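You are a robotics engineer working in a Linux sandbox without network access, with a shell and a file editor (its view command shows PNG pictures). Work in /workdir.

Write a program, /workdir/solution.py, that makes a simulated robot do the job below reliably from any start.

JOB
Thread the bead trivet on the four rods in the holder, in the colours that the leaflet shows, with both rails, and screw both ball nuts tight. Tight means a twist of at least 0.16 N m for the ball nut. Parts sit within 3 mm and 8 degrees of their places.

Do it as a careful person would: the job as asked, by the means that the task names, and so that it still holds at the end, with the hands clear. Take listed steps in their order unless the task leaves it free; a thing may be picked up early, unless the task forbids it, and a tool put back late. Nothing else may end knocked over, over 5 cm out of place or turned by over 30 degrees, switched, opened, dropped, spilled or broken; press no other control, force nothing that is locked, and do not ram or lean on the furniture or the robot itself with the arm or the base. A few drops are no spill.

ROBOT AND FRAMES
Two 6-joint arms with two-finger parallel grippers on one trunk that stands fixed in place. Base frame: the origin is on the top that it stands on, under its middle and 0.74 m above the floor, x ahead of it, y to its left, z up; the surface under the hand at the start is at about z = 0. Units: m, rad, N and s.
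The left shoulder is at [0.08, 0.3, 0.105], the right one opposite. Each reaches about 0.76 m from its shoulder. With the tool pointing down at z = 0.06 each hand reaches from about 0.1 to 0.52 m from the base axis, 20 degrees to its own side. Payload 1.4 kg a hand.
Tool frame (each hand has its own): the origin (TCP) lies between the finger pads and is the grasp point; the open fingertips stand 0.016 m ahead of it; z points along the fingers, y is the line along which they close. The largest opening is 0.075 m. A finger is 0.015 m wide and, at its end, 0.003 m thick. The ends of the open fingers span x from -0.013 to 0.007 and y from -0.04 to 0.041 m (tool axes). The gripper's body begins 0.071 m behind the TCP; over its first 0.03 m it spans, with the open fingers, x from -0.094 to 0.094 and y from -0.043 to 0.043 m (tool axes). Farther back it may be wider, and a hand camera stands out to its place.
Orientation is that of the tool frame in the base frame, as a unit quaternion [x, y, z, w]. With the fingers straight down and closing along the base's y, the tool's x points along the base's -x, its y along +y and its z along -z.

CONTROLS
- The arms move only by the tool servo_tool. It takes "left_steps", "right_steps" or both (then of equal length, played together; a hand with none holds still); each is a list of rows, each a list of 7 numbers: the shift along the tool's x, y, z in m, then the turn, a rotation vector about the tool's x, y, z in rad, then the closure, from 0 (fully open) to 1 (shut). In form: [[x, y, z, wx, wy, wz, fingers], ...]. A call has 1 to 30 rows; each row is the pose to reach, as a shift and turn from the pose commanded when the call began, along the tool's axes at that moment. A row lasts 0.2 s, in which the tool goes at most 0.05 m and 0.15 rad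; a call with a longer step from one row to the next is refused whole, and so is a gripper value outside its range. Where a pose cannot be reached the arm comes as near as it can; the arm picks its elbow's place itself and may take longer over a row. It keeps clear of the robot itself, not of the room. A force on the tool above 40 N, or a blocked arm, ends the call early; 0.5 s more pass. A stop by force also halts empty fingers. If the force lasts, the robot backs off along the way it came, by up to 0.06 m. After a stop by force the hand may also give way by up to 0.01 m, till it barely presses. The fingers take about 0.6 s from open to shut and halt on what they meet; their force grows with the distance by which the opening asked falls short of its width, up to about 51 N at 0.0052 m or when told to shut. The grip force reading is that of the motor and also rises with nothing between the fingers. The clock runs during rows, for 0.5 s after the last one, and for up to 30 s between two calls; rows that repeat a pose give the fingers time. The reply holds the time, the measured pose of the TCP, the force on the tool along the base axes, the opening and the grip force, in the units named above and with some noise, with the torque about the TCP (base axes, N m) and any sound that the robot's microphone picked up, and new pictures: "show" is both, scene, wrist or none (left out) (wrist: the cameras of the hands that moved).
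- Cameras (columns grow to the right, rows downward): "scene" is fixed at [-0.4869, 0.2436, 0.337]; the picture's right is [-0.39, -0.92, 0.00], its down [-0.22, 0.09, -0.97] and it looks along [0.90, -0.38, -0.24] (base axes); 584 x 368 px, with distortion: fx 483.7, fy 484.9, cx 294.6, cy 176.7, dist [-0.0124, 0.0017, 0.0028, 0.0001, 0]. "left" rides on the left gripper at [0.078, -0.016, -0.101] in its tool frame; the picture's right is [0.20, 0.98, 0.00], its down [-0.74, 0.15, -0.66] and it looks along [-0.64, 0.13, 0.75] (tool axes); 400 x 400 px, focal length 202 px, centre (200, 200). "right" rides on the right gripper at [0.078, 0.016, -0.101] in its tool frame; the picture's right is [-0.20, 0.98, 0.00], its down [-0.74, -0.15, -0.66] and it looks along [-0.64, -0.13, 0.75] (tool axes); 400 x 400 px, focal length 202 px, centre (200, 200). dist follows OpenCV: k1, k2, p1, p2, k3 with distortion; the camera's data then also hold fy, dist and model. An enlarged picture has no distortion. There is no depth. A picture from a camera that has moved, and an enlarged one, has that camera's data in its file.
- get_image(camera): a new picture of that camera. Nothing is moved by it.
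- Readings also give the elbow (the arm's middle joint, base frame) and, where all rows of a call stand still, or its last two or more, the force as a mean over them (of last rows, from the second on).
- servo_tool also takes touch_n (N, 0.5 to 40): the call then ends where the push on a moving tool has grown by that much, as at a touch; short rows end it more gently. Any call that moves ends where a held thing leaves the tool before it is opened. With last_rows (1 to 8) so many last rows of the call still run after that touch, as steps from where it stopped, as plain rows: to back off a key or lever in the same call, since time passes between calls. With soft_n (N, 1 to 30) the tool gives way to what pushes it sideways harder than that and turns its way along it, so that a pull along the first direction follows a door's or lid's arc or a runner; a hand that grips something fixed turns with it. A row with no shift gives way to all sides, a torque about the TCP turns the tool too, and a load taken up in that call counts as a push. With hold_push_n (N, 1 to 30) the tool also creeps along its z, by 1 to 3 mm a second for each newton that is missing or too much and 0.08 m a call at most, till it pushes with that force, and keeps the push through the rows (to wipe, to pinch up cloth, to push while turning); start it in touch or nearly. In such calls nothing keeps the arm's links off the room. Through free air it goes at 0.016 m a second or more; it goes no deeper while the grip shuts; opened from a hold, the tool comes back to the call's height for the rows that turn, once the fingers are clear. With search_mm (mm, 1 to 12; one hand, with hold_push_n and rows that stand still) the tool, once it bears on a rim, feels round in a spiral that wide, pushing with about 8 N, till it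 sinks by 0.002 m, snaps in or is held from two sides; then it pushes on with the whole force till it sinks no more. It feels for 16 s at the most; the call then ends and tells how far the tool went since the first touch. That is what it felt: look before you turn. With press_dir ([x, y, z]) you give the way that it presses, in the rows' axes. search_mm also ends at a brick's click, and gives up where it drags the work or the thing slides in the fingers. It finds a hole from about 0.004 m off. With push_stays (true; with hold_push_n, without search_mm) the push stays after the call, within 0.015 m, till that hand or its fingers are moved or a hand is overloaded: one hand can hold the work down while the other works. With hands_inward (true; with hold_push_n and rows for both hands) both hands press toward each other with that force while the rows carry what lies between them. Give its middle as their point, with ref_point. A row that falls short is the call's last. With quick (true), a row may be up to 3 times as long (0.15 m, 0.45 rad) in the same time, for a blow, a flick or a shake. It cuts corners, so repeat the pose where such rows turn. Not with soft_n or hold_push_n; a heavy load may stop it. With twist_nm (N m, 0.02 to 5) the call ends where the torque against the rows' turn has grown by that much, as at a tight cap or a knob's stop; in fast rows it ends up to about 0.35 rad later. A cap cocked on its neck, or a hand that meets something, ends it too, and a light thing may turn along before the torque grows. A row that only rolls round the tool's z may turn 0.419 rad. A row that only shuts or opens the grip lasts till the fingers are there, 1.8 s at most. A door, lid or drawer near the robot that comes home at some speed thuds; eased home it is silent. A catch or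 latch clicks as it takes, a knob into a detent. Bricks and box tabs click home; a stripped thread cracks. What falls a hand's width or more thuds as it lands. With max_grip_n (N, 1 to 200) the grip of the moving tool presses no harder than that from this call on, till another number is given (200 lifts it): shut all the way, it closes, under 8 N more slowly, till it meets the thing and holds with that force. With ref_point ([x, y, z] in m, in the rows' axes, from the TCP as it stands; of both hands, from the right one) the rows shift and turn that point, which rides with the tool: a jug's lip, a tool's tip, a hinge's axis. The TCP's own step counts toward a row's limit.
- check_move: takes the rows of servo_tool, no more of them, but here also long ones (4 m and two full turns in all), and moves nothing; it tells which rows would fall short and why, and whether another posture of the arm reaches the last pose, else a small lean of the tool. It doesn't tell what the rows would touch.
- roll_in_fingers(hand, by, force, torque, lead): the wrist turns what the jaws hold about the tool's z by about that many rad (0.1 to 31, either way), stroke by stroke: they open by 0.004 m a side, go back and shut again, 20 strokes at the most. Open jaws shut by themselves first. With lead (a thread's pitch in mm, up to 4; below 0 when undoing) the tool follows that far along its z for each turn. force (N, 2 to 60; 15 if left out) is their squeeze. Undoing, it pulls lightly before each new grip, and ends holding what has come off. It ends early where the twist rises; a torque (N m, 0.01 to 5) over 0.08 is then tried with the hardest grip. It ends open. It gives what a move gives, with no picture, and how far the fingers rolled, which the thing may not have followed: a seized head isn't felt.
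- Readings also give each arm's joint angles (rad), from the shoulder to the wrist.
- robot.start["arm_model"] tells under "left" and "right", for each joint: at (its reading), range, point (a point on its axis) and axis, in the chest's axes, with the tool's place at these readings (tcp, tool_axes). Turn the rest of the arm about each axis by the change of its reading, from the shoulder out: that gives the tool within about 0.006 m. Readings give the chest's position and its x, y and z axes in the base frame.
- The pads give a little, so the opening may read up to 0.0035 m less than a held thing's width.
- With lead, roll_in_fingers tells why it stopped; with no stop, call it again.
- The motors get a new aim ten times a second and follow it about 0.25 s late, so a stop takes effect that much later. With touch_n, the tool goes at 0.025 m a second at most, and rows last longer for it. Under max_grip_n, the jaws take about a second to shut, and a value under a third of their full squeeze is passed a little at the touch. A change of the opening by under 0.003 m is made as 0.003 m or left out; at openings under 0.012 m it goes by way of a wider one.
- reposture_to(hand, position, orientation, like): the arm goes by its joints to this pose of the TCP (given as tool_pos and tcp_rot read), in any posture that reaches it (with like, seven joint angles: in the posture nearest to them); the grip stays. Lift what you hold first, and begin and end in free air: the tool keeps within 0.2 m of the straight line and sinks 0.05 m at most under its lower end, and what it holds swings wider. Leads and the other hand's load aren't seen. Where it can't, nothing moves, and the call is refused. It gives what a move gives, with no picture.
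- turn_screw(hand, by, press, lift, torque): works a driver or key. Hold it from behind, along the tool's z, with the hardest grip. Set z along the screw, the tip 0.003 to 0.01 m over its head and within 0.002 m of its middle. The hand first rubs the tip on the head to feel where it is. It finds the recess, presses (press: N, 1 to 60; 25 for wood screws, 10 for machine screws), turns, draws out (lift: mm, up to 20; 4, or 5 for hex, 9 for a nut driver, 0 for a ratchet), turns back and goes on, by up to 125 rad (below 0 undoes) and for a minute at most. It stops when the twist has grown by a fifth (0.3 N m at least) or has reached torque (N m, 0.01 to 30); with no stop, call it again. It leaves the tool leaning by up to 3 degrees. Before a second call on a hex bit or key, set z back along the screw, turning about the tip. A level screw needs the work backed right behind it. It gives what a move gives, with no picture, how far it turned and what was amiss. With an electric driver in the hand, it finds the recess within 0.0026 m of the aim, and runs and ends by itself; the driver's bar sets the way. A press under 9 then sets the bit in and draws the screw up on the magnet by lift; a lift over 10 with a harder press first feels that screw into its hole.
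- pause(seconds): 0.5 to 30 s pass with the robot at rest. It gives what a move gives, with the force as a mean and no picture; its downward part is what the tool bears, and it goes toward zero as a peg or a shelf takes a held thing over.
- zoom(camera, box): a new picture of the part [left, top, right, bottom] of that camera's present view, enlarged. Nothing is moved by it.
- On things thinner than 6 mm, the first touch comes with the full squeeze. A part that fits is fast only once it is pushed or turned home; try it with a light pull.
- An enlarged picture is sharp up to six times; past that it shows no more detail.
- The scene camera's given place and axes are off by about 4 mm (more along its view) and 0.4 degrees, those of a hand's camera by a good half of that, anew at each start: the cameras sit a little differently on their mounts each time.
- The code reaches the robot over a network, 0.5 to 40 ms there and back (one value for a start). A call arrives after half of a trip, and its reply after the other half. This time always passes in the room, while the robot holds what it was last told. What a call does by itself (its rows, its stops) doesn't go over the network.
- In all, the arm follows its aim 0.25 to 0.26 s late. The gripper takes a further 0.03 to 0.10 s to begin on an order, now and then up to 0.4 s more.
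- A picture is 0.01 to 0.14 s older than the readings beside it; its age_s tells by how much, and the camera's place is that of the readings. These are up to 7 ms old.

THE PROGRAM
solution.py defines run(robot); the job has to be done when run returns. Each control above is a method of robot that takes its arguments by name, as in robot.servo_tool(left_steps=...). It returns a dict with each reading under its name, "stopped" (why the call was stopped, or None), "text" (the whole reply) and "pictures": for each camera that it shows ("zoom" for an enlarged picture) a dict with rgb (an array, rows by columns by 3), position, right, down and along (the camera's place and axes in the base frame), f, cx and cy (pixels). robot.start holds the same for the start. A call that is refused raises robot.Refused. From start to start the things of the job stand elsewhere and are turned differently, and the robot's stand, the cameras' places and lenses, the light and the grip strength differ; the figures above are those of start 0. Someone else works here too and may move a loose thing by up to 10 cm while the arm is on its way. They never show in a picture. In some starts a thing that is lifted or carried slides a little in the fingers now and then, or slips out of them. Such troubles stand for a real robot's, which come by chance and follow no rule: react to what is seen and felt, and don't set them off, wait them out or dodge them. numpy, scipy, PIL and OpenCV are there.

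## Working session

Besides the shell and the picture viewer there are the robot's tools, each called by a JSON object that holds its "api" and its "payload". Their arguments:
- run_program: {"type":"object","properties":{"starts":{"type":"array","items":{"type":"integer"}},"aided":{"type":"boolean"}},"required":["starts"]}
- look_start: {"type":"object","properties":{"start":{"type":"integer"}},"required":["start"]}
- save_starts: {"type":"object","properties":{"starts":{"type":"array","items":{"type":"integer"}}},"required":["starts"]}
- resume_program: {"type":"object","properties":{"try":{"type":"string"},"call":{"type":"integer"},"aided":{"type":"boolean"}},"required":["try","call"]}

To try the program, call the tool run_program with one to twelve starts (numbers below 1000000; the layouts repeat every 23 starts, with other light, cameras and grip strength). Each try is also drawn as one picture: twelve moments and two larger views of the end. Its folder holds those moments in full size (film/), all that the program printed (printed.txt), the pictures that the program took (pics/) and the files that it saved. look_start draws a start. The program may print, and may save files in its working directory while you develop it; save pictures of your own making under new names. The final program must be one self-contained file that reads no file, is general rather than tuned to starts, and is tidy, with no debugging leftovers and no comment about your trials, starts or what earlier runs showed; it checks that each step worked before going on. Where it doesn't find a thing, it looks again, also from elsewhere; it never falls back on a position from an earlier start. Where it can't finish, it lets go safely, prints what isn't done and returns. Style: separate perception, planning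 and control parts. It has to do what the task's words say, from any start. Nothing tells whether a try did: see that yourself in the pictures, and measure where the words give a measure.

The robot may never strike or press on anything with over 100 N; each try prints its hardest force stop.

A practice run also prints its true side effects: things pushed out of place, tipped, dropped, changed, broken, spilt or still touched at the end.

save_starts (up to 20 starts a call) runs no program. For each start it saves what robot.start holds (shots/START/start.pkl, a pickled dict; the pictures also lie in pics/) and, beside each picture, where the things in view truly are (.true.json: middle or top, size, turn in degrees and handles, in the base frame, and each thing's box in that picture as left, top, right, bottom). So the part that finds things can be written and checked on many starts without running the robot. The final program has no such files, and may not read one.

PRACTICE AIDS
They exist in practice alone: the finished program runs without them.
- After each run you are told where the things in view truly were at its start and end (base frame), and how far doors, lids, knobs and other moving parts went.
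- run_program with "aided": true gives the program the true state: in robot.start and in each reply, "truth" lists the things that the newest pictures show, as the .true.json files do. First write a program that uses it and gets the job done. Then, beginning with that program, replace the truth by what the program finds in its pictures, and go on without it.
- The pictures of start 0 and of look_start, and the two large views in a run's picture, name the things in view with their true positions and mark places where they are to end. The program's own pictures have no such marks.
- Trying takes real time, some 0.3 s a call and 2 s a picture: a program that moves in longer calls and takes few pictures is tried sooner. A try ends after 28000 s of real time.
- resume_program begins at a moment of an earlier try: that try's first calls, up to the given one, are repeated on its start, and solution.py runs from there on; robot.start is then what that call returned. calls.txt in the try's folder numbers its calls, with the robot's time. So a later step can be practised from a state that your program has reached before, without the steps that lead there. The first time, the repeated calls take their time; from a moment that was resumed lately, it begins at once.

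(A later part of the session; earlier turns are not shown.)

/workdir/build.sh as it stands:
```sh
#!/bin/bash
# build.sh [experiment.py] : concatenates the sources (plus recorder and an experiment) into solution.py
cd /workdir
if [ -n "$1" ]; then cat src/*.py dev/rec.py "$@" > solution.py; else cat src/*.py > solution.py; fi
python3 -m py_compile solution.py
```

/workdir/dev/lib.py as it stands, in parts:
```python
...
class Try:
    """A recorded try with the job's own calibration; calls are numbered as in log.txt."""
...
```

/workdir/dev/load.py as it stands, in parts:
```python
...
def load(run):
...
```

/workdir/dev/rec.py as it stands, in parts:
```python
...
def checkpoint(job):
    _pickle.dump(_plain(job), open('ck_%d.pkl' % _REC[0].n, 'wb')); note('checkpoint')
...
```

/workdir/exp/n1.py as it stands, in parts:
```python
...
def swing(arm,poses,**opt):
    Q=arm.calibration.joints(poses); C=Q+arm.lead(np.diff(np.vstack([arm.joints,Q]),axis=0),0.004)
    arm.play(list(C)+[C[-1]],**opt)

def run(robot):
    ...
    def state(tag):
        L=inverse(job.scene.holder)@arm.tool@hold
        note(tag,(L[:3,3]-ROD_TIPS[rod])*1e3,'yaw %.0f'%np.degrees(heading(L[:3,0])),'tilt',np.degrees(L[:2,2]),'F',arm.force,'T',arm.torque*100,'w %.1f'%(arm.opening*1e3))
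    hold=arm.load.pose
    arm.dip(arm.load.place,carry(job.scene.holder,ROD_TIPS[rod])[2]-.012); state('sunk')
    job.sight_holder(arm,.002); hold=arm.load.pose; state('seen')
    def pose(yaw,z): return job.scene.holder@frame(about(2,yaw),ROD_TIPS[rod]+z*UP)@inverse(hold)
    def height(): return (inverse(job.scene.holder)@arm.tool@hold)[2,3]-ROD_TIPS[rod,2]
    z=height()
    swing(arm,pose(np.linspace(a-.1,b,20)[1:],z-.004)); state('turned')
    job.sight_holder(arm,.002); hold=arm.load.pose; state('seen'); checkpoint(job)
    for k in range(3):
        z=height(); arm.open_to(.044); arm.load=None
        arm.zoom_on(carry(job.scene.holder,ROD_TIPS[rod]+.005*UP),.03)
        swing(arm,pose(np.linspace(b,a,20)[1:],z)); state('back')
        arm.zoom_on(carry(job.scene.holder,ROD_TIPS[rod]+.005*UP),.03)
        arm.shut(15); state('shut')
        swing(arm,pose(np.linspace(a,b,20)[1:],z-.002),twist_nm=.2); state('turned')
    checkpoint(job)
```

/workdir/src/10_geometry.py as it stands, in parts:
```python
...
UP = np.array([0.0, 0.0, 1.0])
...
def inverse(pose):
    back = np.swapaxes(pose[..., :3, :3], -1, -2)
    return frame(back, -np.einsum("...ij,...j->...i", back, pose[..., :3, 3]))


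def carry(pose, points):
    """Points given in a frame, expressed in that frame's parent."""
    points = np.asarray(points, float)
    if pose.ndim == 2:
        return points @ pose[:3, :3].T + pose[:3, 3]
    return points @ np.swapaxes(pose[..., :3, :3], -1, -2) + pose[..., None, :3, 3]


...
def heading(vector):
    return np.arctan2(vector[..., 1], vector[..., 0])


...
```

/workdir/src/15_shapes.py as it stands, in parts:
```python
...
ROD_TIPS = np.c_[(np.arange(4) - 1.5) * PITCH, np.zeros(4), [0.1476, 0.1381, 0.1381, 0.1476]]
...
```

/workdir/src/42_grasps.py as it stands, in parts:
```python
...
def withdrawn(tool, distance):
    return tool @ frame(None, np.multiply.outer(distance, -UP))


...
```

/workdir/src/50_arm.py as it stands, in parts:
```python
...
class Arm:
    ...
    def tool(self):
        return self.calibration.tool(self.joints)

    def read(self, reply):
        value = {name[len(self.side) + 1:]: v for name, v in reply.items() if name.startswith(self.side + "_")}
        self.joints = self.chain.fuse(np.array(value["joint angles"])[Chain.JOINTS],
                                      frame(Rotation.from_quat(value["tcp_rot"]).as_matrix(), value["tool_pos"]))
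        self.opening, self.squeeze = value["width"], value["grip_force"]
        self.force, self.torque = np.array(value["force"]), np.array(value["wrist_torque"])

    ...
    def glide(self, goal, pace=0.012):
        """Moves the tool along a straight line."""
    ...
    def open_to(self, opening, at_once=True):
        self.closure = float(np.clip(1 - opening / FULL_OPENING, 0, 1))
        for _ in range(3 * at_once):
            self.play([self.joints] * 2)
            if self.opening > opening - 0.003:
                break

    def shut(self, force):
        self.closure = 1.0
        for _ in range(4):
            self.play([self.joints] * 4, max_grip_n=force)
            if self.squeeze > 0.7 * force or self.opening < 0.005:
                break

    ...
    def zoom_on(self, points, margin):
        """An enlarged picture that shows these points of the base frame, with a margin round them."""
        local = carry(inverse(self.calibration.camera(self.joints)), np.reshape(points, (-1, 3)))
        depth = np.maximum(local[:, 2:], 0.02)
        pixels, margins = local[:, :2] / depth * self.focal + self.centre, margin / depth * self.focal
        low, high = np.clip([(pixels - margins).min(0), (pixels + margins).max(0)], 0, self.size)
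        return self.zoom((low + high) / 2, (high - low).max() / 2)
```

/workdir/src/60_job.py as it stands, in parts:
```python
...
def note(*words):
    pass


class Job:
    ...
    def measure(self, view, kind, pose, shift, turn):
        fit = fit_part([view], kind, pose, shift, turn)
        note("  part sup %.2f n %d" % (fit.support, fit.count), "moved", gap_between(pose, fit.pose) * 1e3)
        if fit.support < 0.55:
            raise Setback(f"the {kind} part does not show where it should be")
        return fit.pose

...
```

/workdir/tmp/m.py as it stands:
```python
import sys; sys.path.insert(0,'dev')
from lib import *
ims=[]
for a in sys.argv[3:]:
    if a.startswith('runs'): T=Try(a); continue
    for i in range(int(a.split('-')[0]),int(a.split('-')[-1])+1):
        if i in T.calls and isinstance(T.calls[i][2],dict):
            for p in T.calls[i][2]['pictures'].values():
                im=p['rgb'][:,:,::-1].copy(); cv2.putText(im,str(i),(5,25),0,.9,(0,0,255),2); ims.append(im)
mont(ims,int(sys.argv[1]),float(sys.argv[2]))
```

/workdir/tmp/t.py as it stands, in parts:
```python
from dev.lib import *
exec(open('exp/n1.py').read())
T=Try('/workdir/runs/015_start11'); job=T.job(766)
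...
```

```bash
cd /workdir; cat runs/020_start11/log.txt | cut -c1-250; cat runs/020_start11/printed.txt | tail -5 | cut -c1-3000; python3 tmp/m.py 5 0.8 runs/020_start11 800-840
```

```text
769 new nut [344. -21.  10.]
769 !! the nut part is not where it was
772   part sup 0.71 n 72 moved [-2.5  2.2  2.5  0.   0.   0. ]
774   part sup 0.54 n 72 moved [-0.4 -0.4 -1.2  0.   0.   0. ]
774 !! the nut part does not show where it should be
777   part sup 0.68 n 72 moved [-2.2  1.9  2.4  0.   0.   0. ]
779   part sup 0.58 n 72 moved [-0.5 -0.2 -1.2  0.   0.   0. ]
785   at [-0.1  0.6 -3.9  9.   5.8 -2. ]
786   down [-0.4  0.4 -3.5  8.6  5.2 -2.4] [-0.2  0.7  1.5]
790   part sup 0.78 n 40 moved [-1.9  2.1  3.3  0.   0.   0. ]
790   held [ 3.4 -0.4 -0.6 -1.3 10.5  4.5] 0.0245
790 checkpoint
790 arc [ -15. -145.]
795   part sup 0.78 n 40 moved [ 0.1  0.1 -0.1  0.   0.   0. ]
796   holder sup 0.87 n 229 doubt 0.23 moved [-0.4  0.6  0.1 -0.1 -1.2 -3.2]
811   aimed [-0.2  0.3 -0.   2.5  2.3 -2.4]
812   part sup 0.82 n 40 moved [ 0.1  0.  -0.1  0.   0.   0. ]
813   holder sup 0.89 n 224 doubt 0.24 moved [ 0.1  0.5 -0.6  1.7 -2.6  3.1]
813   miss [-0.2  0.7 -0.   3.  -1.8  0.7]
813 checkpoint
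814 sunk [-0.6 -1.8 -0.1] yaw -21 tilt [ 0.3 -0.2] F [-1.9  0.7  5.1] T [ 6. -2. -1.] w 24.5
815   part sup 0.68 n 40 moved [-0.1  0.1 -0.   0.   0.   0. ]
816   holder sup 0.79 n 222 doubt 0.24 moved [ 1.7 -0.9 -0.4  7.  13.8 -0.5]
816 seen [-1.2  0.2  0.1] yaw -21 tilt [0.1 0.6] F [-1.9  0.7  5.1] T [ 6. -2. -1.] w 24.5
817 turned [ 0.5 -1.3 -0.3] yaw -144 tilt [-0.4  0.6] F [-2.1  1.3 -0.3] T [-1.  1.  8.] w 24.5
818   part sup 0.72 n 39 moved [-0.  -0.2  0.5  0.   0.   0. ]
819   holder sup 0.60 n 252 doubt 0.63 moved [-0.1 -0.2  0.6  7.9  7.4 -5.2]
819 seen [ 0.6 -1.4 -0.4] yaw -144 tilt [-0.4  1.2] F [-2.1  1.3 -0.3] T [-1.  1.  8.] w 24.5
819 checkpoint
822 back [ 2.5  1.4 -0.7] yaw -15 tilt [-0.2 -0. ] F [-1.3  1.9 -1.7] T [-7. -1. -1.] w 43.5
825 shut [ 3.4  1.  -0.5] yaw -15 tilt [-0.1 -0. ] F [ 0.4  0.2 -0.3] T [0. 0. 0.] w 24.8
826 turned [-2.  -0.4 -1.5] yaw -145 tilt [-0.1  0.1] F [-2.1  0.2 -0.3] T [-1. -1.  3.] w 24.8
829 back [ 1.5  0.7 -1.6] yaw -15 tilt [-0.2 -0.1] F [-1.5  2.9 -0.5] T [-3. -1. -3.] w 43.9
832 shut [ 2.2  1.6 -1.5] yaw -15 tilt [-0.1 -0.1] F [-0.1 -0.2 -0.8] T [ 1. -3.  0.] w 25.2
833 turned [-1.5 -0.2 -2.5] yaw -145 tilt [-0.2  0.1] F [-1.5  1.1  1.1] T [-2.  0.  8.] w 25.2
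836 back [ 2.4  0.8 -3.3] yaw -15 tilt [-0.2 -0.1] F [-2.   1.2 -1.6] T [-1.  2. -2.] w 43.9
839 shut [ 3.1  1.4 -3.2] yaw -15 tilt [-0.1 -0. ] F [ 0.  -0.1  0.3] T [-1. -2.  1.] w 24.8
840 turned [-2.1 -0.2 -4.3] yaw -145 tilt [-0.1  0.1] F [-2.1  0.3 -0.4] T [ 2. -1.  6.] w 24.8
840 checkpoint
769 !! the nut part is not where it was
774 !! the nut part does not show where it should be
```

View /workdir/tmp/a.png

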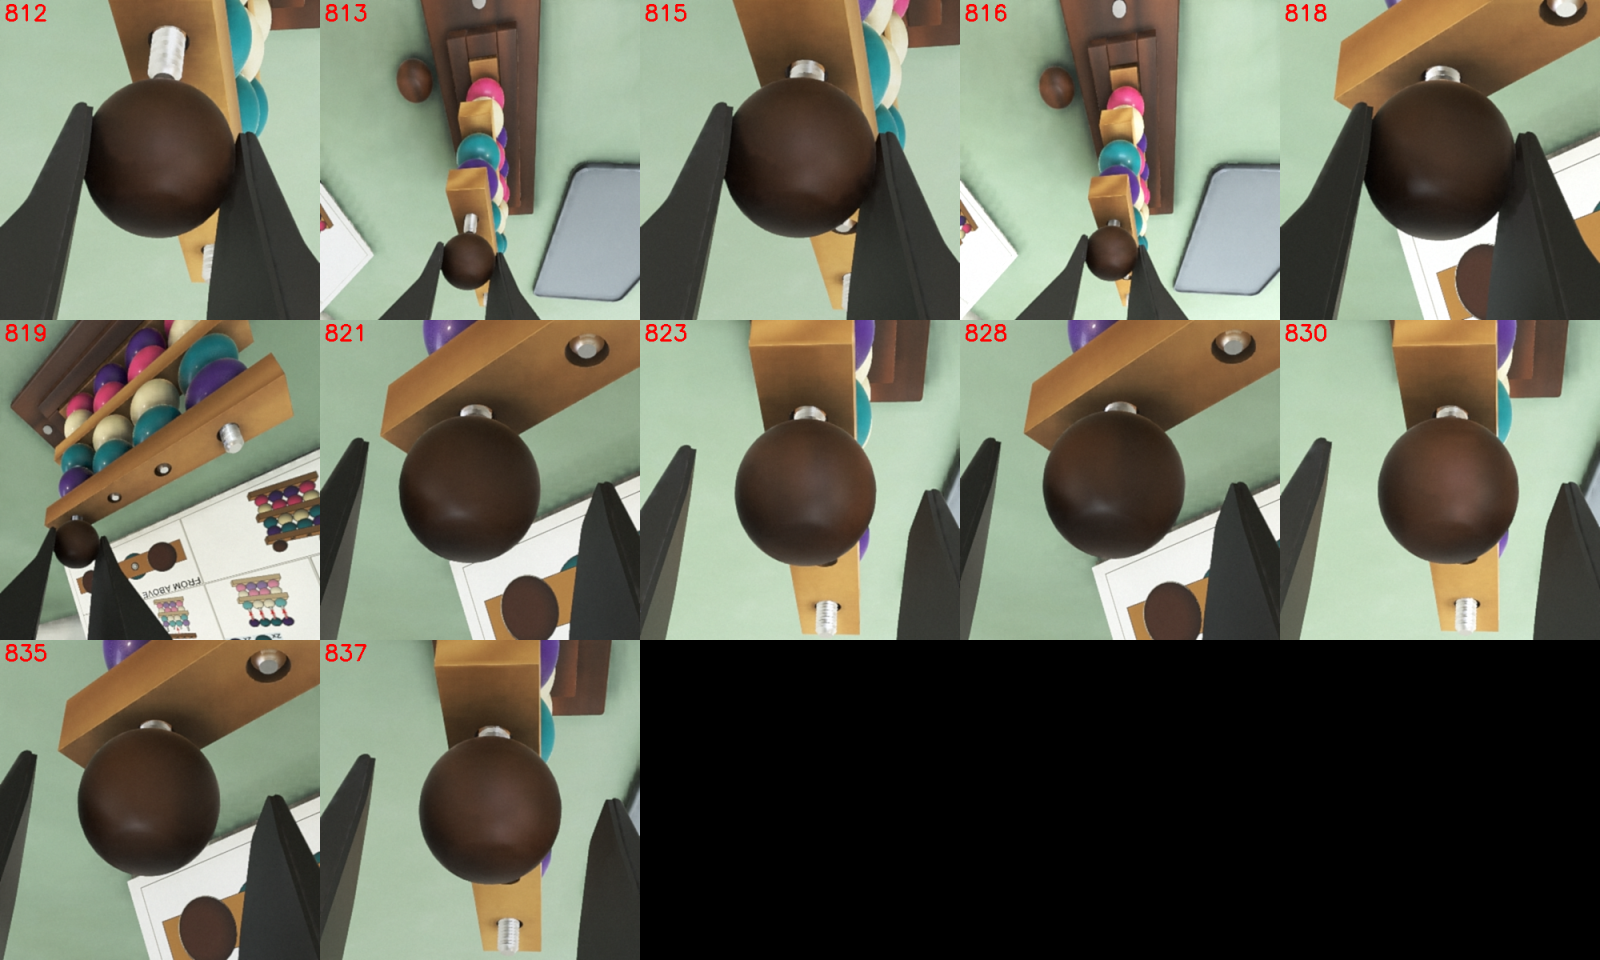

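View /workdir/runs/020_start11/film.png

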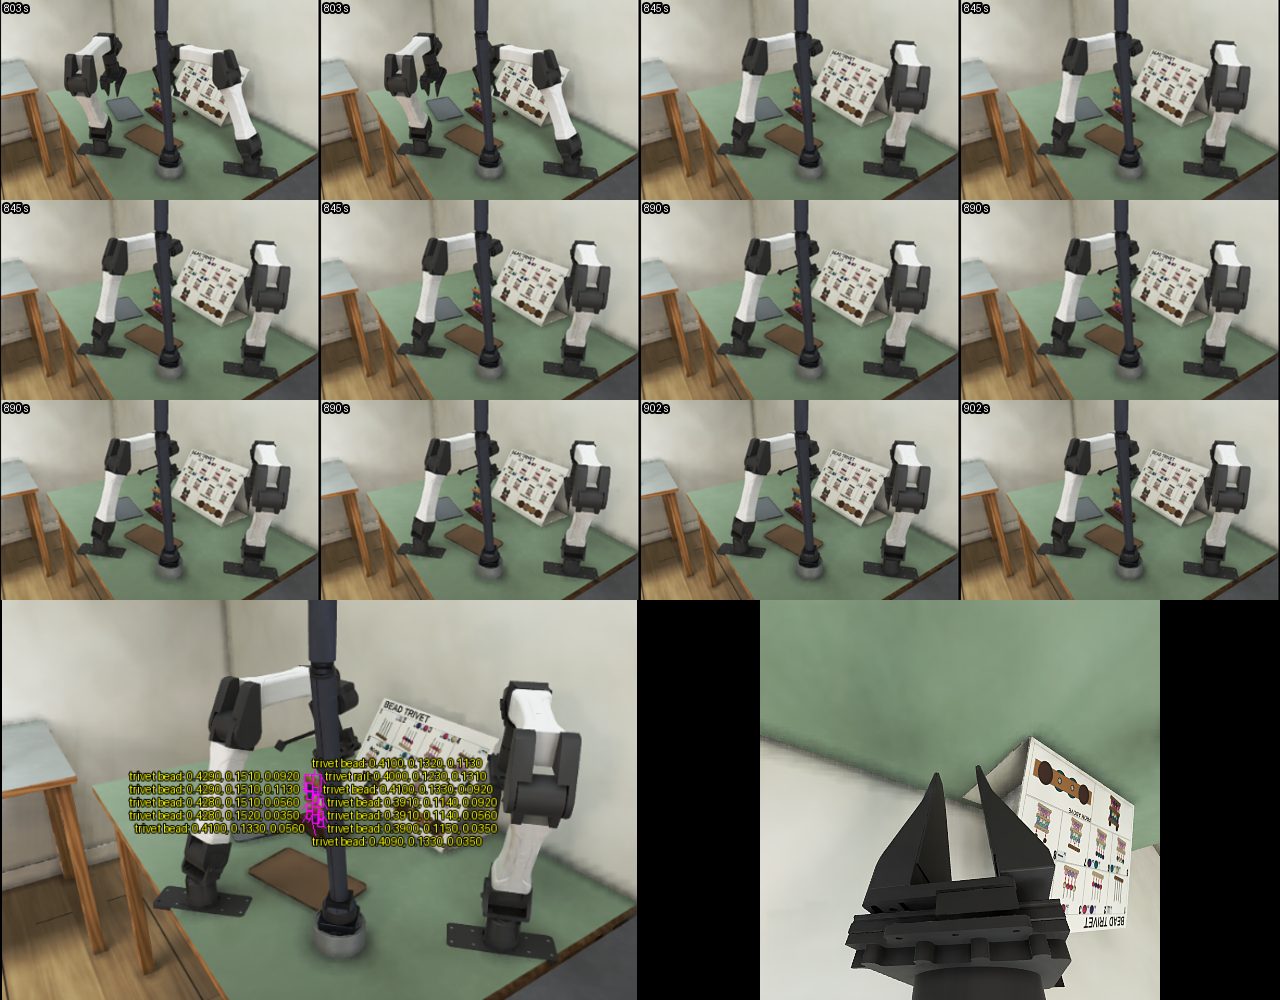

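```bash
cd /workdir; ls runs/020_start11; python3 - <<'E'
import json,glob
f=glob.glob('shots/11/pics/*scene.true.json')[0]
d=json.load(open(f)); print(d.keys()); print([t for t in d['things'] if 'nut' in t['name']]); print({t['name'] for t in d['things']})
E
python3 - <<'E'
from dev.lib import *
T=Try('/workdir/runs/020_start11',ck='/workdir/runs/015_start11/ck_766.pkl')
print(T.calls[840][2]['text'])
E
```

```text
calls.txt
ck_790.pkl
ck_813.pkl
ck_819.pkl
ck_840.pkl
film
film.png
log.txt
pics
printed.txt
rec.pkl
solution.py
dict_keys(['time_s', 'things'])
[]
{'trivet bead', 'trivet rail'}
t: 901.9
left_tool_pos: [0.3715, 0.0967, 0.1635]
left_tcp_rot: [0.742, 0.649, -0.134, 0.106]
left_force: [-2.1, 0.3, -0.4]
left_wrist_torque: [0.02, -0.01, 0.06]
left_width: 0.0248
left_grip_force: 15.3
left_joint angles: [0.539, 0.363, 0.0, 1.22, 1.433, 1.25, -1.147]
left_elbow: [0.1579, 0.2409, 0.3518]
right_tool_pos: [0.2301, -0.2983, 0.188]
right_tcp_rot: [0.001, 0.991, 0.001, 0.131]
right_force: [0.1, -0.5, 1.1]
right_wrist_torque: [-0.02, 0.01, 0.02]
right_width: 0.0255
right_grip_force: 0.0
right_joint angles: [0.007, -0.419, 0.0, 1.885, 1.412, 1.571, 0.009]
right_elbow: [-0.0272, -0.3011, 0.3461]
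left joints allow a turn about the tool's z of: [0.873, -3.316]
chest position: [0.0, -0.0001, 0.1051]
chest axes: [[1.0, 0.0, 0.0], [0.0, 1.0, 0.0], [0.0, 0.0, 1.0]]
```

```bash
cd /workdir; python3 - <<'E'
s=open('exp/n1.py').read()
s=s[:s.index("    for k in range(3):")]+'''    def tr():
        t=robot.last.get('truth') or []
        t=t['things'] if isinstance(t,dict) else t
        return [(x['centre'],x['yaw']) for x in t if 'nut' in x['name'] and x['centre'][2]>.1]
    def peek():
        arm.zoom_on(carry(job.scene.holder,ROD_TIPS[rod]+.005*UP),.03)
        try: r=tr()
        except Exception as e: r=repr(e)
        note('   truth',r); return r
    z=height(); z0=None; hits=0
    for k in range(40):
        arm.open_to(.040); arm.load=None
        swing(arm,pose(np.linspace(b,a,20)[1:],z)); state('back %d'%k)
        r=peek()
        if r and not isinstance(r,str):
            z0=z0 or r[0][0][2]-z; z=r[0][0][2]-z0
        arm.shut(15); state('shut')
        try:
            swing(arm,pose(np.linspace(a,b,20)[1:],z-.001),twist_nm=.2); state('turned')
        except Setback as e:
            note('!!',e); state('stopped'); hits+=1
        if arm.torque[2]>.2: hits+=1
        if hits: break
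    checkpoint(job); peek()
    for force in (8,15,25,50):
        arm.open_to(.040)
        yaw=heading((inverse(job.scene.holder)@arm.tool@hold)[:3,0])
        swing(arm,pose(np.linspace(yaw,a,20)[1:],z)); state('back'); peek()
        arm.shut(force); state('shut %d'%force)
        last=a
        for j in range(1,9):
            try: swing(arm,pose(np.linspace(last,a-.12*j,3)[1:],z-.001))
            except Setback as e: note('!!',e)
            last=a-.12*j; state('  step %d'%j)
            if j%2==0: peek()
    arm.open_to(.04); peek(); arm.glide(withdrawn(arm.tool,.04)); peek(); checkpoint(job)
'''
open('exp/n2.py','w').write(s)
E
sed -i 's/if fit.support < 0.55:/if fit.support < 0.45:/' src/60_job.py; ./build.sh exp/n2.py
```

```text
(no output)
```

{"api": "resume_program", "payload": {"try": "015_start11", "call": 766, "aided": true}}

```text
start 11: the program ran to its end; ended at 1128 s after 200 calls; force stops 0; side effects: none; picture: runs/021_start11/film.png
truly, at the start (base frame, m): trivet bead middle [0.188, 0.069, 0.015], turned -119.0 degrees; trivet bead middle [0.439, 0.368, 0.015], turned -143.0 degrees; trivet bead middle [0.385, 0.26, 0.015], turned -143.0 degrees; trivet bead middle [0.241, 0.163, 0.015], turned -119.0 degrees; trivet bead middle [0.471, 0.325, 0.015], turned -143.0 degrees; trivet bead middle [0.482, 0.4, 0.015], turned -143.0 degrees; trivet bead middle [0.352, 0.303, 0.015], turned -143.0 degrees; trivet bead middle [0.167, 0.142, 0.015], turned -119.0 degrees; trivet rail middle [0.652, 0.259, 0.007], turned -114.0 degrees; trivet bead middle [0.396, 0.336, 0.015], turned -143.0 degrees; trivet bead middle [0.514, 0.357, 0.015], turned -143.0 degrees; trivet bead middle [0.214, 0.116, 0.015], turned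 -119.0 degrees; trivet bead middle [0.115, 0.048, 0.015], turned -119.0 degrees; trivet bead middle [0.193, 0.189, 0.015], turned -119.0 degrees; trivet bead middle [0.141, 0.095, 0.015], turned -119.0 degrees; trivet bead middle [0.428, 0.292, 0.015], turned -143.0 degrees
truly, at the end (base frame, m): trivet bead middle [0.391, 0.114, 0.056], turned -33.0 degrees; trivet bead middle [0.428, 0.152, 0.114], turned -158.0 degrees; trivet bead middle [0.39, 0.115, 0.035], turned -132.0 degrees; trivet bead middle [0.428, 0.152, 0.035], turned -54.0 degrees; trivet bead middle [0.391, 0.115, 0.092], turned -118.0 degrees; trivet bead middle [0.41, 0.133, 0.056], turned -158.0 degrees; trivet bead middle [0.371, 0.096, 0.035], turned -139.0 degrees; trivet bead middle [0.41, 0.134, 0.092], turned -99.0 degrees; trivet rail middle [0.401, 0.124, 0.131], turned 45.0 degrees; trivet bead middle [0.371, 0.096, 0.056], turned -138.0 degrees; trivet bead middle [0.428, 0.152, 0.056], turned -157.0 degrees; trivet bead middle [0.428, 0.152, 0.092], turned -75.0 degrees; trivet bead middle [0.409, 0.134, 0.035], turned -23.0 degrees; trivet bead middle [0.41, 0.134, 0.114], turned -23.0 degrees; trivet bead middle [0.391, 0.115, 0.113], turned -45.0 degrees; trivet bead middle [0.372, 0.096, 0.113], turned -146.0 degrees
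769 !! the nut part is not where it was
894 !! the left arm was stopped: stopped in row 13 (left hand): the held thing left the tool; the commanded pose is now the measured one
923 !! the left arm was stopped: stopped in row 3 (left hand): the held thing left the tool; the commanded pose is now the measured one
940 !! the left arm was stopped: stopped in row 3 (left hand): the held thing left the tool; the commanded pose is now the measured one
952 !! the left arm was stopped: stopped in row 3 (left hand): the held thing left the tool; the commanded pose is now the measured one
```

```bash
cd /workdir; cat runs/021_start11/log.txt | cut -c1-150 | grep -v "part sup\|holder sup" | sed 's/tilt \[[^]]*\]//'
```

```text
769 new nut [344. -21.  10.]
769 !! the nut part is not where it was
780   at [-1.4  0.4 -4.2  9.9  8.9 -3.8]
781   down [-1.8  0.1 -3.8  9.5  9.1 -5.4] [-0.3 -0.2  0.4]
785   held [ 4.6 -0.4 -0.6  2.3 13.4  4.9] 0.0245
785 checkpoint
785 arc [ -15. -145.]
797   aimed [ 0.   0.1 -0.  -0.  -3.9 -3.1]
799   miss [ 0.2  0.3 -0.   1.3 -8.1  0. ]
799 checkpoint
800 sunk [-0.8 -0.1  0.1] yaw -21  F [-1.9  0.5  6. ] T [3. 4. 3.] w 24.5
802 seen [-2.5  0.6  0.9] yaw -21  F [-1.9  0.5  6. ] T [3. 4. 3.] w 24.5
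803 turned [ 0.5 -0.4  0.6] yaw -144  F [-1.8  1.  -0.1] T [2. 2. 4.] w 24.5
805 seen [ 0.8 -0.2 -0.8] yaw -144  F [-1.8  1.  -0.1] T [2. 2. 4.] w 24.5
805 checkpoint
807 back 0 [ 2.1  0.8 -0.9] yaw -15  F [-1.9  1.6 -1.3] T [-4.  4. -3.] w 39.4
808    truth []
809 shut [ 2.8  1.1 -0.9] yaw -15  F [ 0.1 -0.2  0.5] T [ 0. -1.  1.] w 24.8
810 turned [-1.2 -1.  -1.9] yaw -145  F [-1.2  1.4  0.1] T [ 0. -6.  4.] w 24.8
812 back 1 [ 2.1  0.1 -1.3] yaw -15  F [-1.   1.  -0.6] T [ 0. -1. -3.] w 39.8
813    truth []
814 shut [ 2.6 -0.  -1.1] yaw -15  F [0.7 0.2 1.3] T [-2.  2.  2.] w 24.8
815 turned [-1.5 -1.3 -1.7] yaw -145  F [-1.8  0.7 -0.2] T [ 0. -5.  5.] w 24.8
817 back 2 [ 1.8  1.4 -0.7] yaw -15  F [-2.8  2.  -1. ] T [-3.  1. -3.] w 39.8
818    truth []
819 shut [ 2.5  2.  -0.1] yaw -15  F [ 0.6 -0.4  0.6] T [-1.  1.  1.] w 24.8
820 turned [-1.5 -0.2 -1.4] yaw -145  F [-1.9  1.2 -0.1] T [ 3. -2.  3.] w 24.8
822 back 3 [ 1.9 -0.3 -0.5] yaw -15  F [-0.9  1.5 -0.4] T [-2. -3. -2.] w 39.8
823    truth []
824 shut [ 2.4  0.2 -0.1] yaw -15  F [-0.4 -0.2  0. ] T [2. 1. 2.] w 24.8
825 turned [-1.3 -0.7 -1. ] yaw -145  F [-2.1  0.4  0.4] T [ 3. -8.  4.] w 24.8
827 back 4 [ 1.9  1.3 -0.5] yaw -15  F [-2.6  2.3 -1.2] T [-4. -4. -3.] w 39.8
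828    truth []
829 shut [2.1 1.3 0.4] yaw -15  F [ 0.6 -0.3  0.4] T [1. 2. 1.] w 24.8
830 turned [-1.  -0.9 -0.6] yaw -145  F [-3.   2.  -0.4] T [-1. -4.  2.] w 24.8
832 back 5 [ 1.8  1.  -0.7] yaw -15  F [-2.   1.5 -0.4] T [-3.  1. -5.] w 39.8
833    truth []
834 shut [ 2.2  1.4 -0.7] yaw -15  F [ 1.1  0.9 -0.5] T [ 1. -3.  2.] w 25.2
835 turned [-0.9 -0.1 -1.8] yaw -145  F [-3.2  1.5  0. ] T [ 1. -6.  6.] w 25.2
837 back 6 [ 2.4  0.7 -0.5] yaw -15  F [-2.   1.7 -1.6] T [ 0.  0. -2.] w 40.1
838    truth []
839 shut [2.7 1.3 0.5] yaw -15  F [-0.2  0.8 -0.6] T [ 7.  0. -1.] w 25.2
840 turned [-2.3 -0.  -0.6] yaw -145  F [-2.3  1.3  0.4] T [ 2. -7.  5.] w 24.8
842 back 7 [ 2.3  1.3 -0.7] yaw -15  F [-1.5  2.8 -1.7] T [-5. -1. -5.] w 39.8
843    truth []
844 shut [ 2.5  1.3 -0.5] yaw -15  F [ 0.4 -0.5  0.8] T [1. 3. 1.] w 24.8
845 turned [-1.5 -0.8 -1.7] yaw -145  F [-2.4  0.8 -0.1] T [ 1. -4.  6.] w 24.8
847 back 8 [ 2.   1.4 -0.2] yaw -15  F [-1.1  1.2 -2.1] T [-1.  1. -4.] w 39.8
848    truth []
849 shut [ 2.7  1.4 -0. ] yaw -15  F [ 0.6 -0.7 -0.5] T [3. 0. 4.] w 24.8
850 turned [-1.  -0.3 -1. ] yaw -145  F [-1.7  2.  -0.5] T [-5. -6.  9.] w 24.8
852 back 9 [ 2.7  1.5 -1.2] yaw -15  F [-2.2  1.  -1.6] T [-1.  3. -2.] w 39.8
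853    truth []
854 shut [ 3.1  1.2 -1. ] yaw -15  F [ 0.1 -0.3  0.7] T [ 1.  1. -1.] w 24.8
855 turned [-1.5 -1.2 -2. ] yaw -145  F [-2.2  0.8  0.5] T [-3. -7.  4.] w 24.8
857 back 10 [ 2.1 -0.1  0.5] yaw -15  F [-1.8  1.9 -0.9] T [-1.  1. -4.] w 39.8
858    truth []
859 shut [ 2.5 -0.   0.6] yaw -15  F [-0.6  0.9  1.3] T [ 3.  4. -1.] w 24.5
860 turned [-1.5 -0.6  0.6] yaw -145  F [-2.7  1.2  0.2] T [ 1. -3.  4.] w 24.1
862 back 11 [ 2.1  1.2 -1.3] yaw -15  F [-2.4  1.9 -1.8] T [ 0.  1. -1.] w 40.1
863    truth []
867 shut [ 3.3  1.2 -0.4] yaw -15  F [0.7 0.1 0.5] T [ 2. -3.  2.] w 24.8
868 turned [-1.1 -0.5 -1.2] yaw -144  F [-2.4  1.4  0.2] T [ 0. -3.  8.] w 24.8
870 back 12 [ 1.8  0.  -0.5] yaw -15  F [-1.2  1.8 -0.7] T [ 0.  1. -2.] w 39.8
871    truth []
872 shut [2.  0.9 0. ] yaw -15  F [-0.6  0.3  2.1] T [5. 4. 6.] w 24.8
873 turned [-0.9 -0.3 -0.3] yaw -145  F [-2.5  1.4 -0.2] T [-4. -4.  3.] w 24.5
875 back 13 [1.9 0.6 0. ] yaw -15  F [-1.6  1.9 -1.3] T [-3. -1.  0.] w 40.5
876    truth []
877 shut [1.9 0.6 0.3] yaw -15  F [-0.1 -0.3  0.1] T [-3. -3.  3.] w 24.5
878 turned [-0.3  1.   0.1] yaw -145  F [-2.4  1.4  0. ] T [ 4. -1.  3.] w 23.8
880 back 14 [ 1.7 -0.2 -0.5] yaw -15  F [-1.5  2.  -1. ] T [-3.  4. -2.] w 39.8
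881    truth []
882 shut [ 1.6  0.3 -0.2] yaw -15  F [-0.1 -0.7  0. ] T [1. 2. 1.] w 24.1
883 turned [-0.9  0.1 -0.3] yaw -145  F [-3.   1.1 -0.5] T [ 0. -2.  4.] w 23.8
885 back 15 [ 2.4  0.6 -0.3] yaw -15  F [-1.5  2.2 -1.3] T [-1.  0.  0.] w 39.8
886    truth []
887 shut [ 2.6  0.3 -0.1] yaw -15  F [-0.2  0.1  0.7] T [-1.  0. -1.] w 24.1
888 turned [-3.6 -1.4  2.2] yaw -145  F [-2.8  0.5 -0.3] T [ 1. -4.  6.] w 22.1
890 back 16 [ 0.9  0.7 -0.1] yaw -15  F [-2.   2.1 -1.5] T [-7. -3.  1.] w 40.1
891    truth []
892 shut [ 0.9  0.9 -0. ] yaw -15  F [-0.3  0.5 -0.1] T [-1.  1. -3.] w 23.8
894 !! the left arm was stopped: stopped in row 13 (left hand): the held thing left the tool; the commanded pose is now the measured one
894 stopped [ 1.  -1.6  8. ] yaw -96  F [-0.4 -0.6  0.7] T [-2. -1. -1.] w 0.0
894 checkpoint
895    truth []
897 back [ 1.9  0.9 -0.6] yaw -15  F [-1.9  0.8 -1. ] T [-3.  1. -1.] w 40.1
898    truth []
899 shut 8 [ 2.5  0.5 -0.4] yaw -15  F [ 0.6  0.1 -0.1] T [-3.  1.  4.] w 24.1
900   step 1 [ 1.7 -0.7  0.4] yaw -21  F [ 2.6 -1.2  3.2] T [ 2.  1. 11.] w 24.1
901   step 2 [ 0.9 -1.3  0.8] yaw -28  F [ 2.1 -1.3  2.8] T [ 3. -3.  3.] w 24.1
902    truth []
903   step 3 [ 0.7 -0.2  0.6] yaw -35  F [ 1.1 -0.6  2.8] T [1. 0. 6.] w 23.8
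904   step 4 [ 0.1 -0.5  0.7] yaw -42  F [ 0.6 -0.8  2.1] T [1. 0. 5.] w 23.8
905    truth []
906   step 5 [-0.6 -2.3  0.9] yaw -49  F [ 1.8 -1.6  3.2] T [1. 1. 6.] w 23.5
907   step 6 [-1.5 -1.7  1. ] yaw -56  F [ 1.6 -1.7  3.3] T [4. 2. 3.] w 23.1
908    truth []
909   step 7 [-1.5 -3.1  0.6] yaw -63  F [ 2.  -1.2  3.7] T [5. 0. 6.] w 23.1
910   step 8 [-1.4 -4.8  0.7] yaw -70  F [-0.1 -0.5  0.8] T [3. 2. 3.] w 22.8
911    truth []
913 back [ 1.1  0.6 -0.3] yaw -15  F [-1.3  1.  -0.2] T [-3.  4. -3.] w 39.8
914    truth []
915 shut 15 [ 1.3  0.7 -0.1] yaw -15  F [ 0.1 -0.1  0. ] T [-1. -2. -2.] w 23.8
916   step 1 [ 1.  -0.8  1.1] yaw -21  F [ 1.9 -1.4  3.3] T [ 1. -1.  8.] w 23.8
917   step 2 [ 0.3 -1.7  1.1] yaw -28  F [ 1.9 -0.6  3.6] T [0. 2. 6.] w 23.5
918    truth []
919   step 3 [-0.3 -1.9  2.1] yaw -35  F [ 1.4 -1.4  2.7] T [ 1.  0. 10.] w 22.4
920   step 4 [-0.8 -3.1  2.7] yaw -42  F [ 1.7 -1.2  3.3] T [1. 1. 3.] w 22.1
921    truth []
923 !! the left arm was stopped: stopped in row 3 (left hand): the held thing left the tool; the commanded pose is now the measured one
923   step 5 [-5.5 -4.5  8.8] yaw -50  F [-0.7  0.2  1.3] T [-2. -1.  0.] w 0.0
924   step 6 [-4.9 -3.7  8.3] yaw -56  F [ 1.3 -0.8  5.3] T [0. 2. 2.] w 0.0
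925    truth []
926   step 7 [-4.5 -3.7  7.8] yaw -63  F [-0.9 -1.1  5.6] T [-4. -2.  5.] w 0.0
927   step 8 [-4.3 -4.5  7.8] yaw -70  F [-0.5 -0.8  4.8] T [0. 1. 0.] w 0.0
928    truth []
930 back [ 1.8 -0.1 -0.5] yaw -15  F [-1.2  2.1 -1. ] T [ 2. -4. -1.] w 40.1
931    truth []
932 shut 25 [ 2.1 -0.1 -0.4] yaw -15  F [-1.1 -0.2  0.2] T [ 1. -2.  1.] w 23.5
933   step 1 [ 1.4 -1.1  1.4] yaw -21  F [ 1.  -0.6  3.4] T [ 1.  4. 10.] w 23.1
934   step 2 [ 1.2 -1.   2.1] yaw -28  F [ 1.  -1.4  2.5] T [ 0.  4. 17.] w 22.8
935    truth []
936   step 3 [ 1.7 -2.1  3.7] yaw -36  F [ 0.7 -0.4  4. ] T [2. 4. 9.] w 21.8
937   step 4 [ 0.5 -4.2  4.7] yaw -42  F [ 1.6 -0.3  4.6] T [ 1. -2. 11.] w 21.1
938    truth []
940 !! the left arm was stopped: stopped in row 3 (left hand): the held thing left the tool; the commanded pose is now the measured one
940   step 5 [-3.7 -5.8  9.8] yaw -50  F [-1.5  0.3  1.1] T [-4.  2.  1.] w 0.0
941   step 6 [-3.2 -4.6  9. ] yaw -56  F [ 1.  -1.8  5.3] T [2. 3. 3.] w 0.0
942    truth []
943   step 7 [-3.  -5.3  8.4] yaw -63  F [ 0.4 -0.5  7.6] T [1. 0. 3.] w 0.0
944   step 8 [-3.2 -4.3  8.3] yaw -70  F [-0.2 -0.5  3.8] T [-2.  3.  3.] w 0.0
945    truth []
947 back [ 2.8  0.3 -0.3] yaw -15  F [-1.6  2.   0. ] T [ 0.  0. -6.] w 40.1
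948    truth []
949 shut 50 [ 3.2 -0.1  0.1] yaw -15  F [-1.2 -1.5  2.6] T [-3. -1. -4.] w 23.5
950   step 1 [ 1.8 -0.6  3.9] yaw -22  F [ 1.5 -1.6  4.3] T [2. 4. 2.] w 21.4
952 !! the left arm was stopped: stopped in row 3 (left hand): the held thing left the tool; the commanded pose is now the measured one
952   step 2 [ 2.5 -1.7 11.3] yaw -29  F [ 0.8 -0.1  0.9] T [-1.  4. -3.] w 0.0
953    truth []
954   step 3 [ 2.2 -3.5 10.7] yaw -35  F [ 1.4 -1.3  4.6] T [ 3. -3.  1.] w 0.0
955   step 4 [ 2.2 -6.3 10.9] yaw -42  F [ 1.7 -1.1  6.1] T [5. 0. 7.] w 0.0
956    truth []
957   step 5 [ 1.6 -7.  10.7] yaw -49  F [ 1.3 -0.8  5.5] T [5. 0. 1.] w 0.0
958   step 6 [ 1.7 -6.1 10.8] yaw -56  F [ 1.8 -0.5  5.3] T [1. 1. 5.] w 0.0
959    truth []
960   step 7 [ 1.  -8.5 10.4] yaw -63  F [ 1.4 -0.4  8.1] T [5. 0. 2.] w 0.0
961   step 8 [ 0.8 -8.9 10.6] yaw -70  F [1.3 0.8 5.8] T [3. 1. 5.] w 0.0
962    truth []
964    truth []
966    truth []
966 checkpoint
```

```bash
cd /workdir; python3 - <<'E'
from dev.lib import *
T=Try('/workdir/runs/021_start11',ck='/workdir/runs/015_start11/ck_766.pkl')
for i in (769,771,798,799,801,802,804,805,808,813,891,966): 
    r=T.calls[i][2]; print(i,T.calls[i][0],[(x['name'],x['centre'],x['yaw']) for x in r.get('truth') or [] if 'bead' not in x['name']], len(r.get('truth') or []))
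E
python3 tmp/m.py 6 0.66 runs/021_start11 808 818 828 838 848 858 871 881 886 891 898 914 931 948 964 966
```

```text
769 get_image [('trivet rail', [0.399, 0.124, 0.131], 45.0)] 16
771 get_image [('trivet rail', [0.399, 0.124, 0.131], 45.0)] 16
798 zoom [('trivet rail', [0.399, 0.124, 0.131], 45.0)] 16
799 zoom [('trivet rail', [0.399, 0.124, 0.131], 45.0)] 16
801 zoom [('trivet rail', [0.4, 0.123, 0.131], 45.0)] 16
802 zoom [('trivet rail', [0.4, 0.123, 0.131], 45.0)] 16
804 zoom [('trivet rail', [0.4, 0.121, 0.132], 45.0)] 16
805 zoom [('trivet rail', [0.4, 0.121, 0.132], 45.0)] 16
808 zoom [('trivet rail', [0.4, 0.123, 0.131], 45.0)] 16
813 zoom [('trivet rail', [0.399, 0.124, 0.131], 45.0)] 16
891 zoom [('trivet rail', [0.4, 0.124, 0.131], 45.0)] 16
966 zoom [('trivet rail', [0.401, 0.124, 0.131], 45.0)] 16
```

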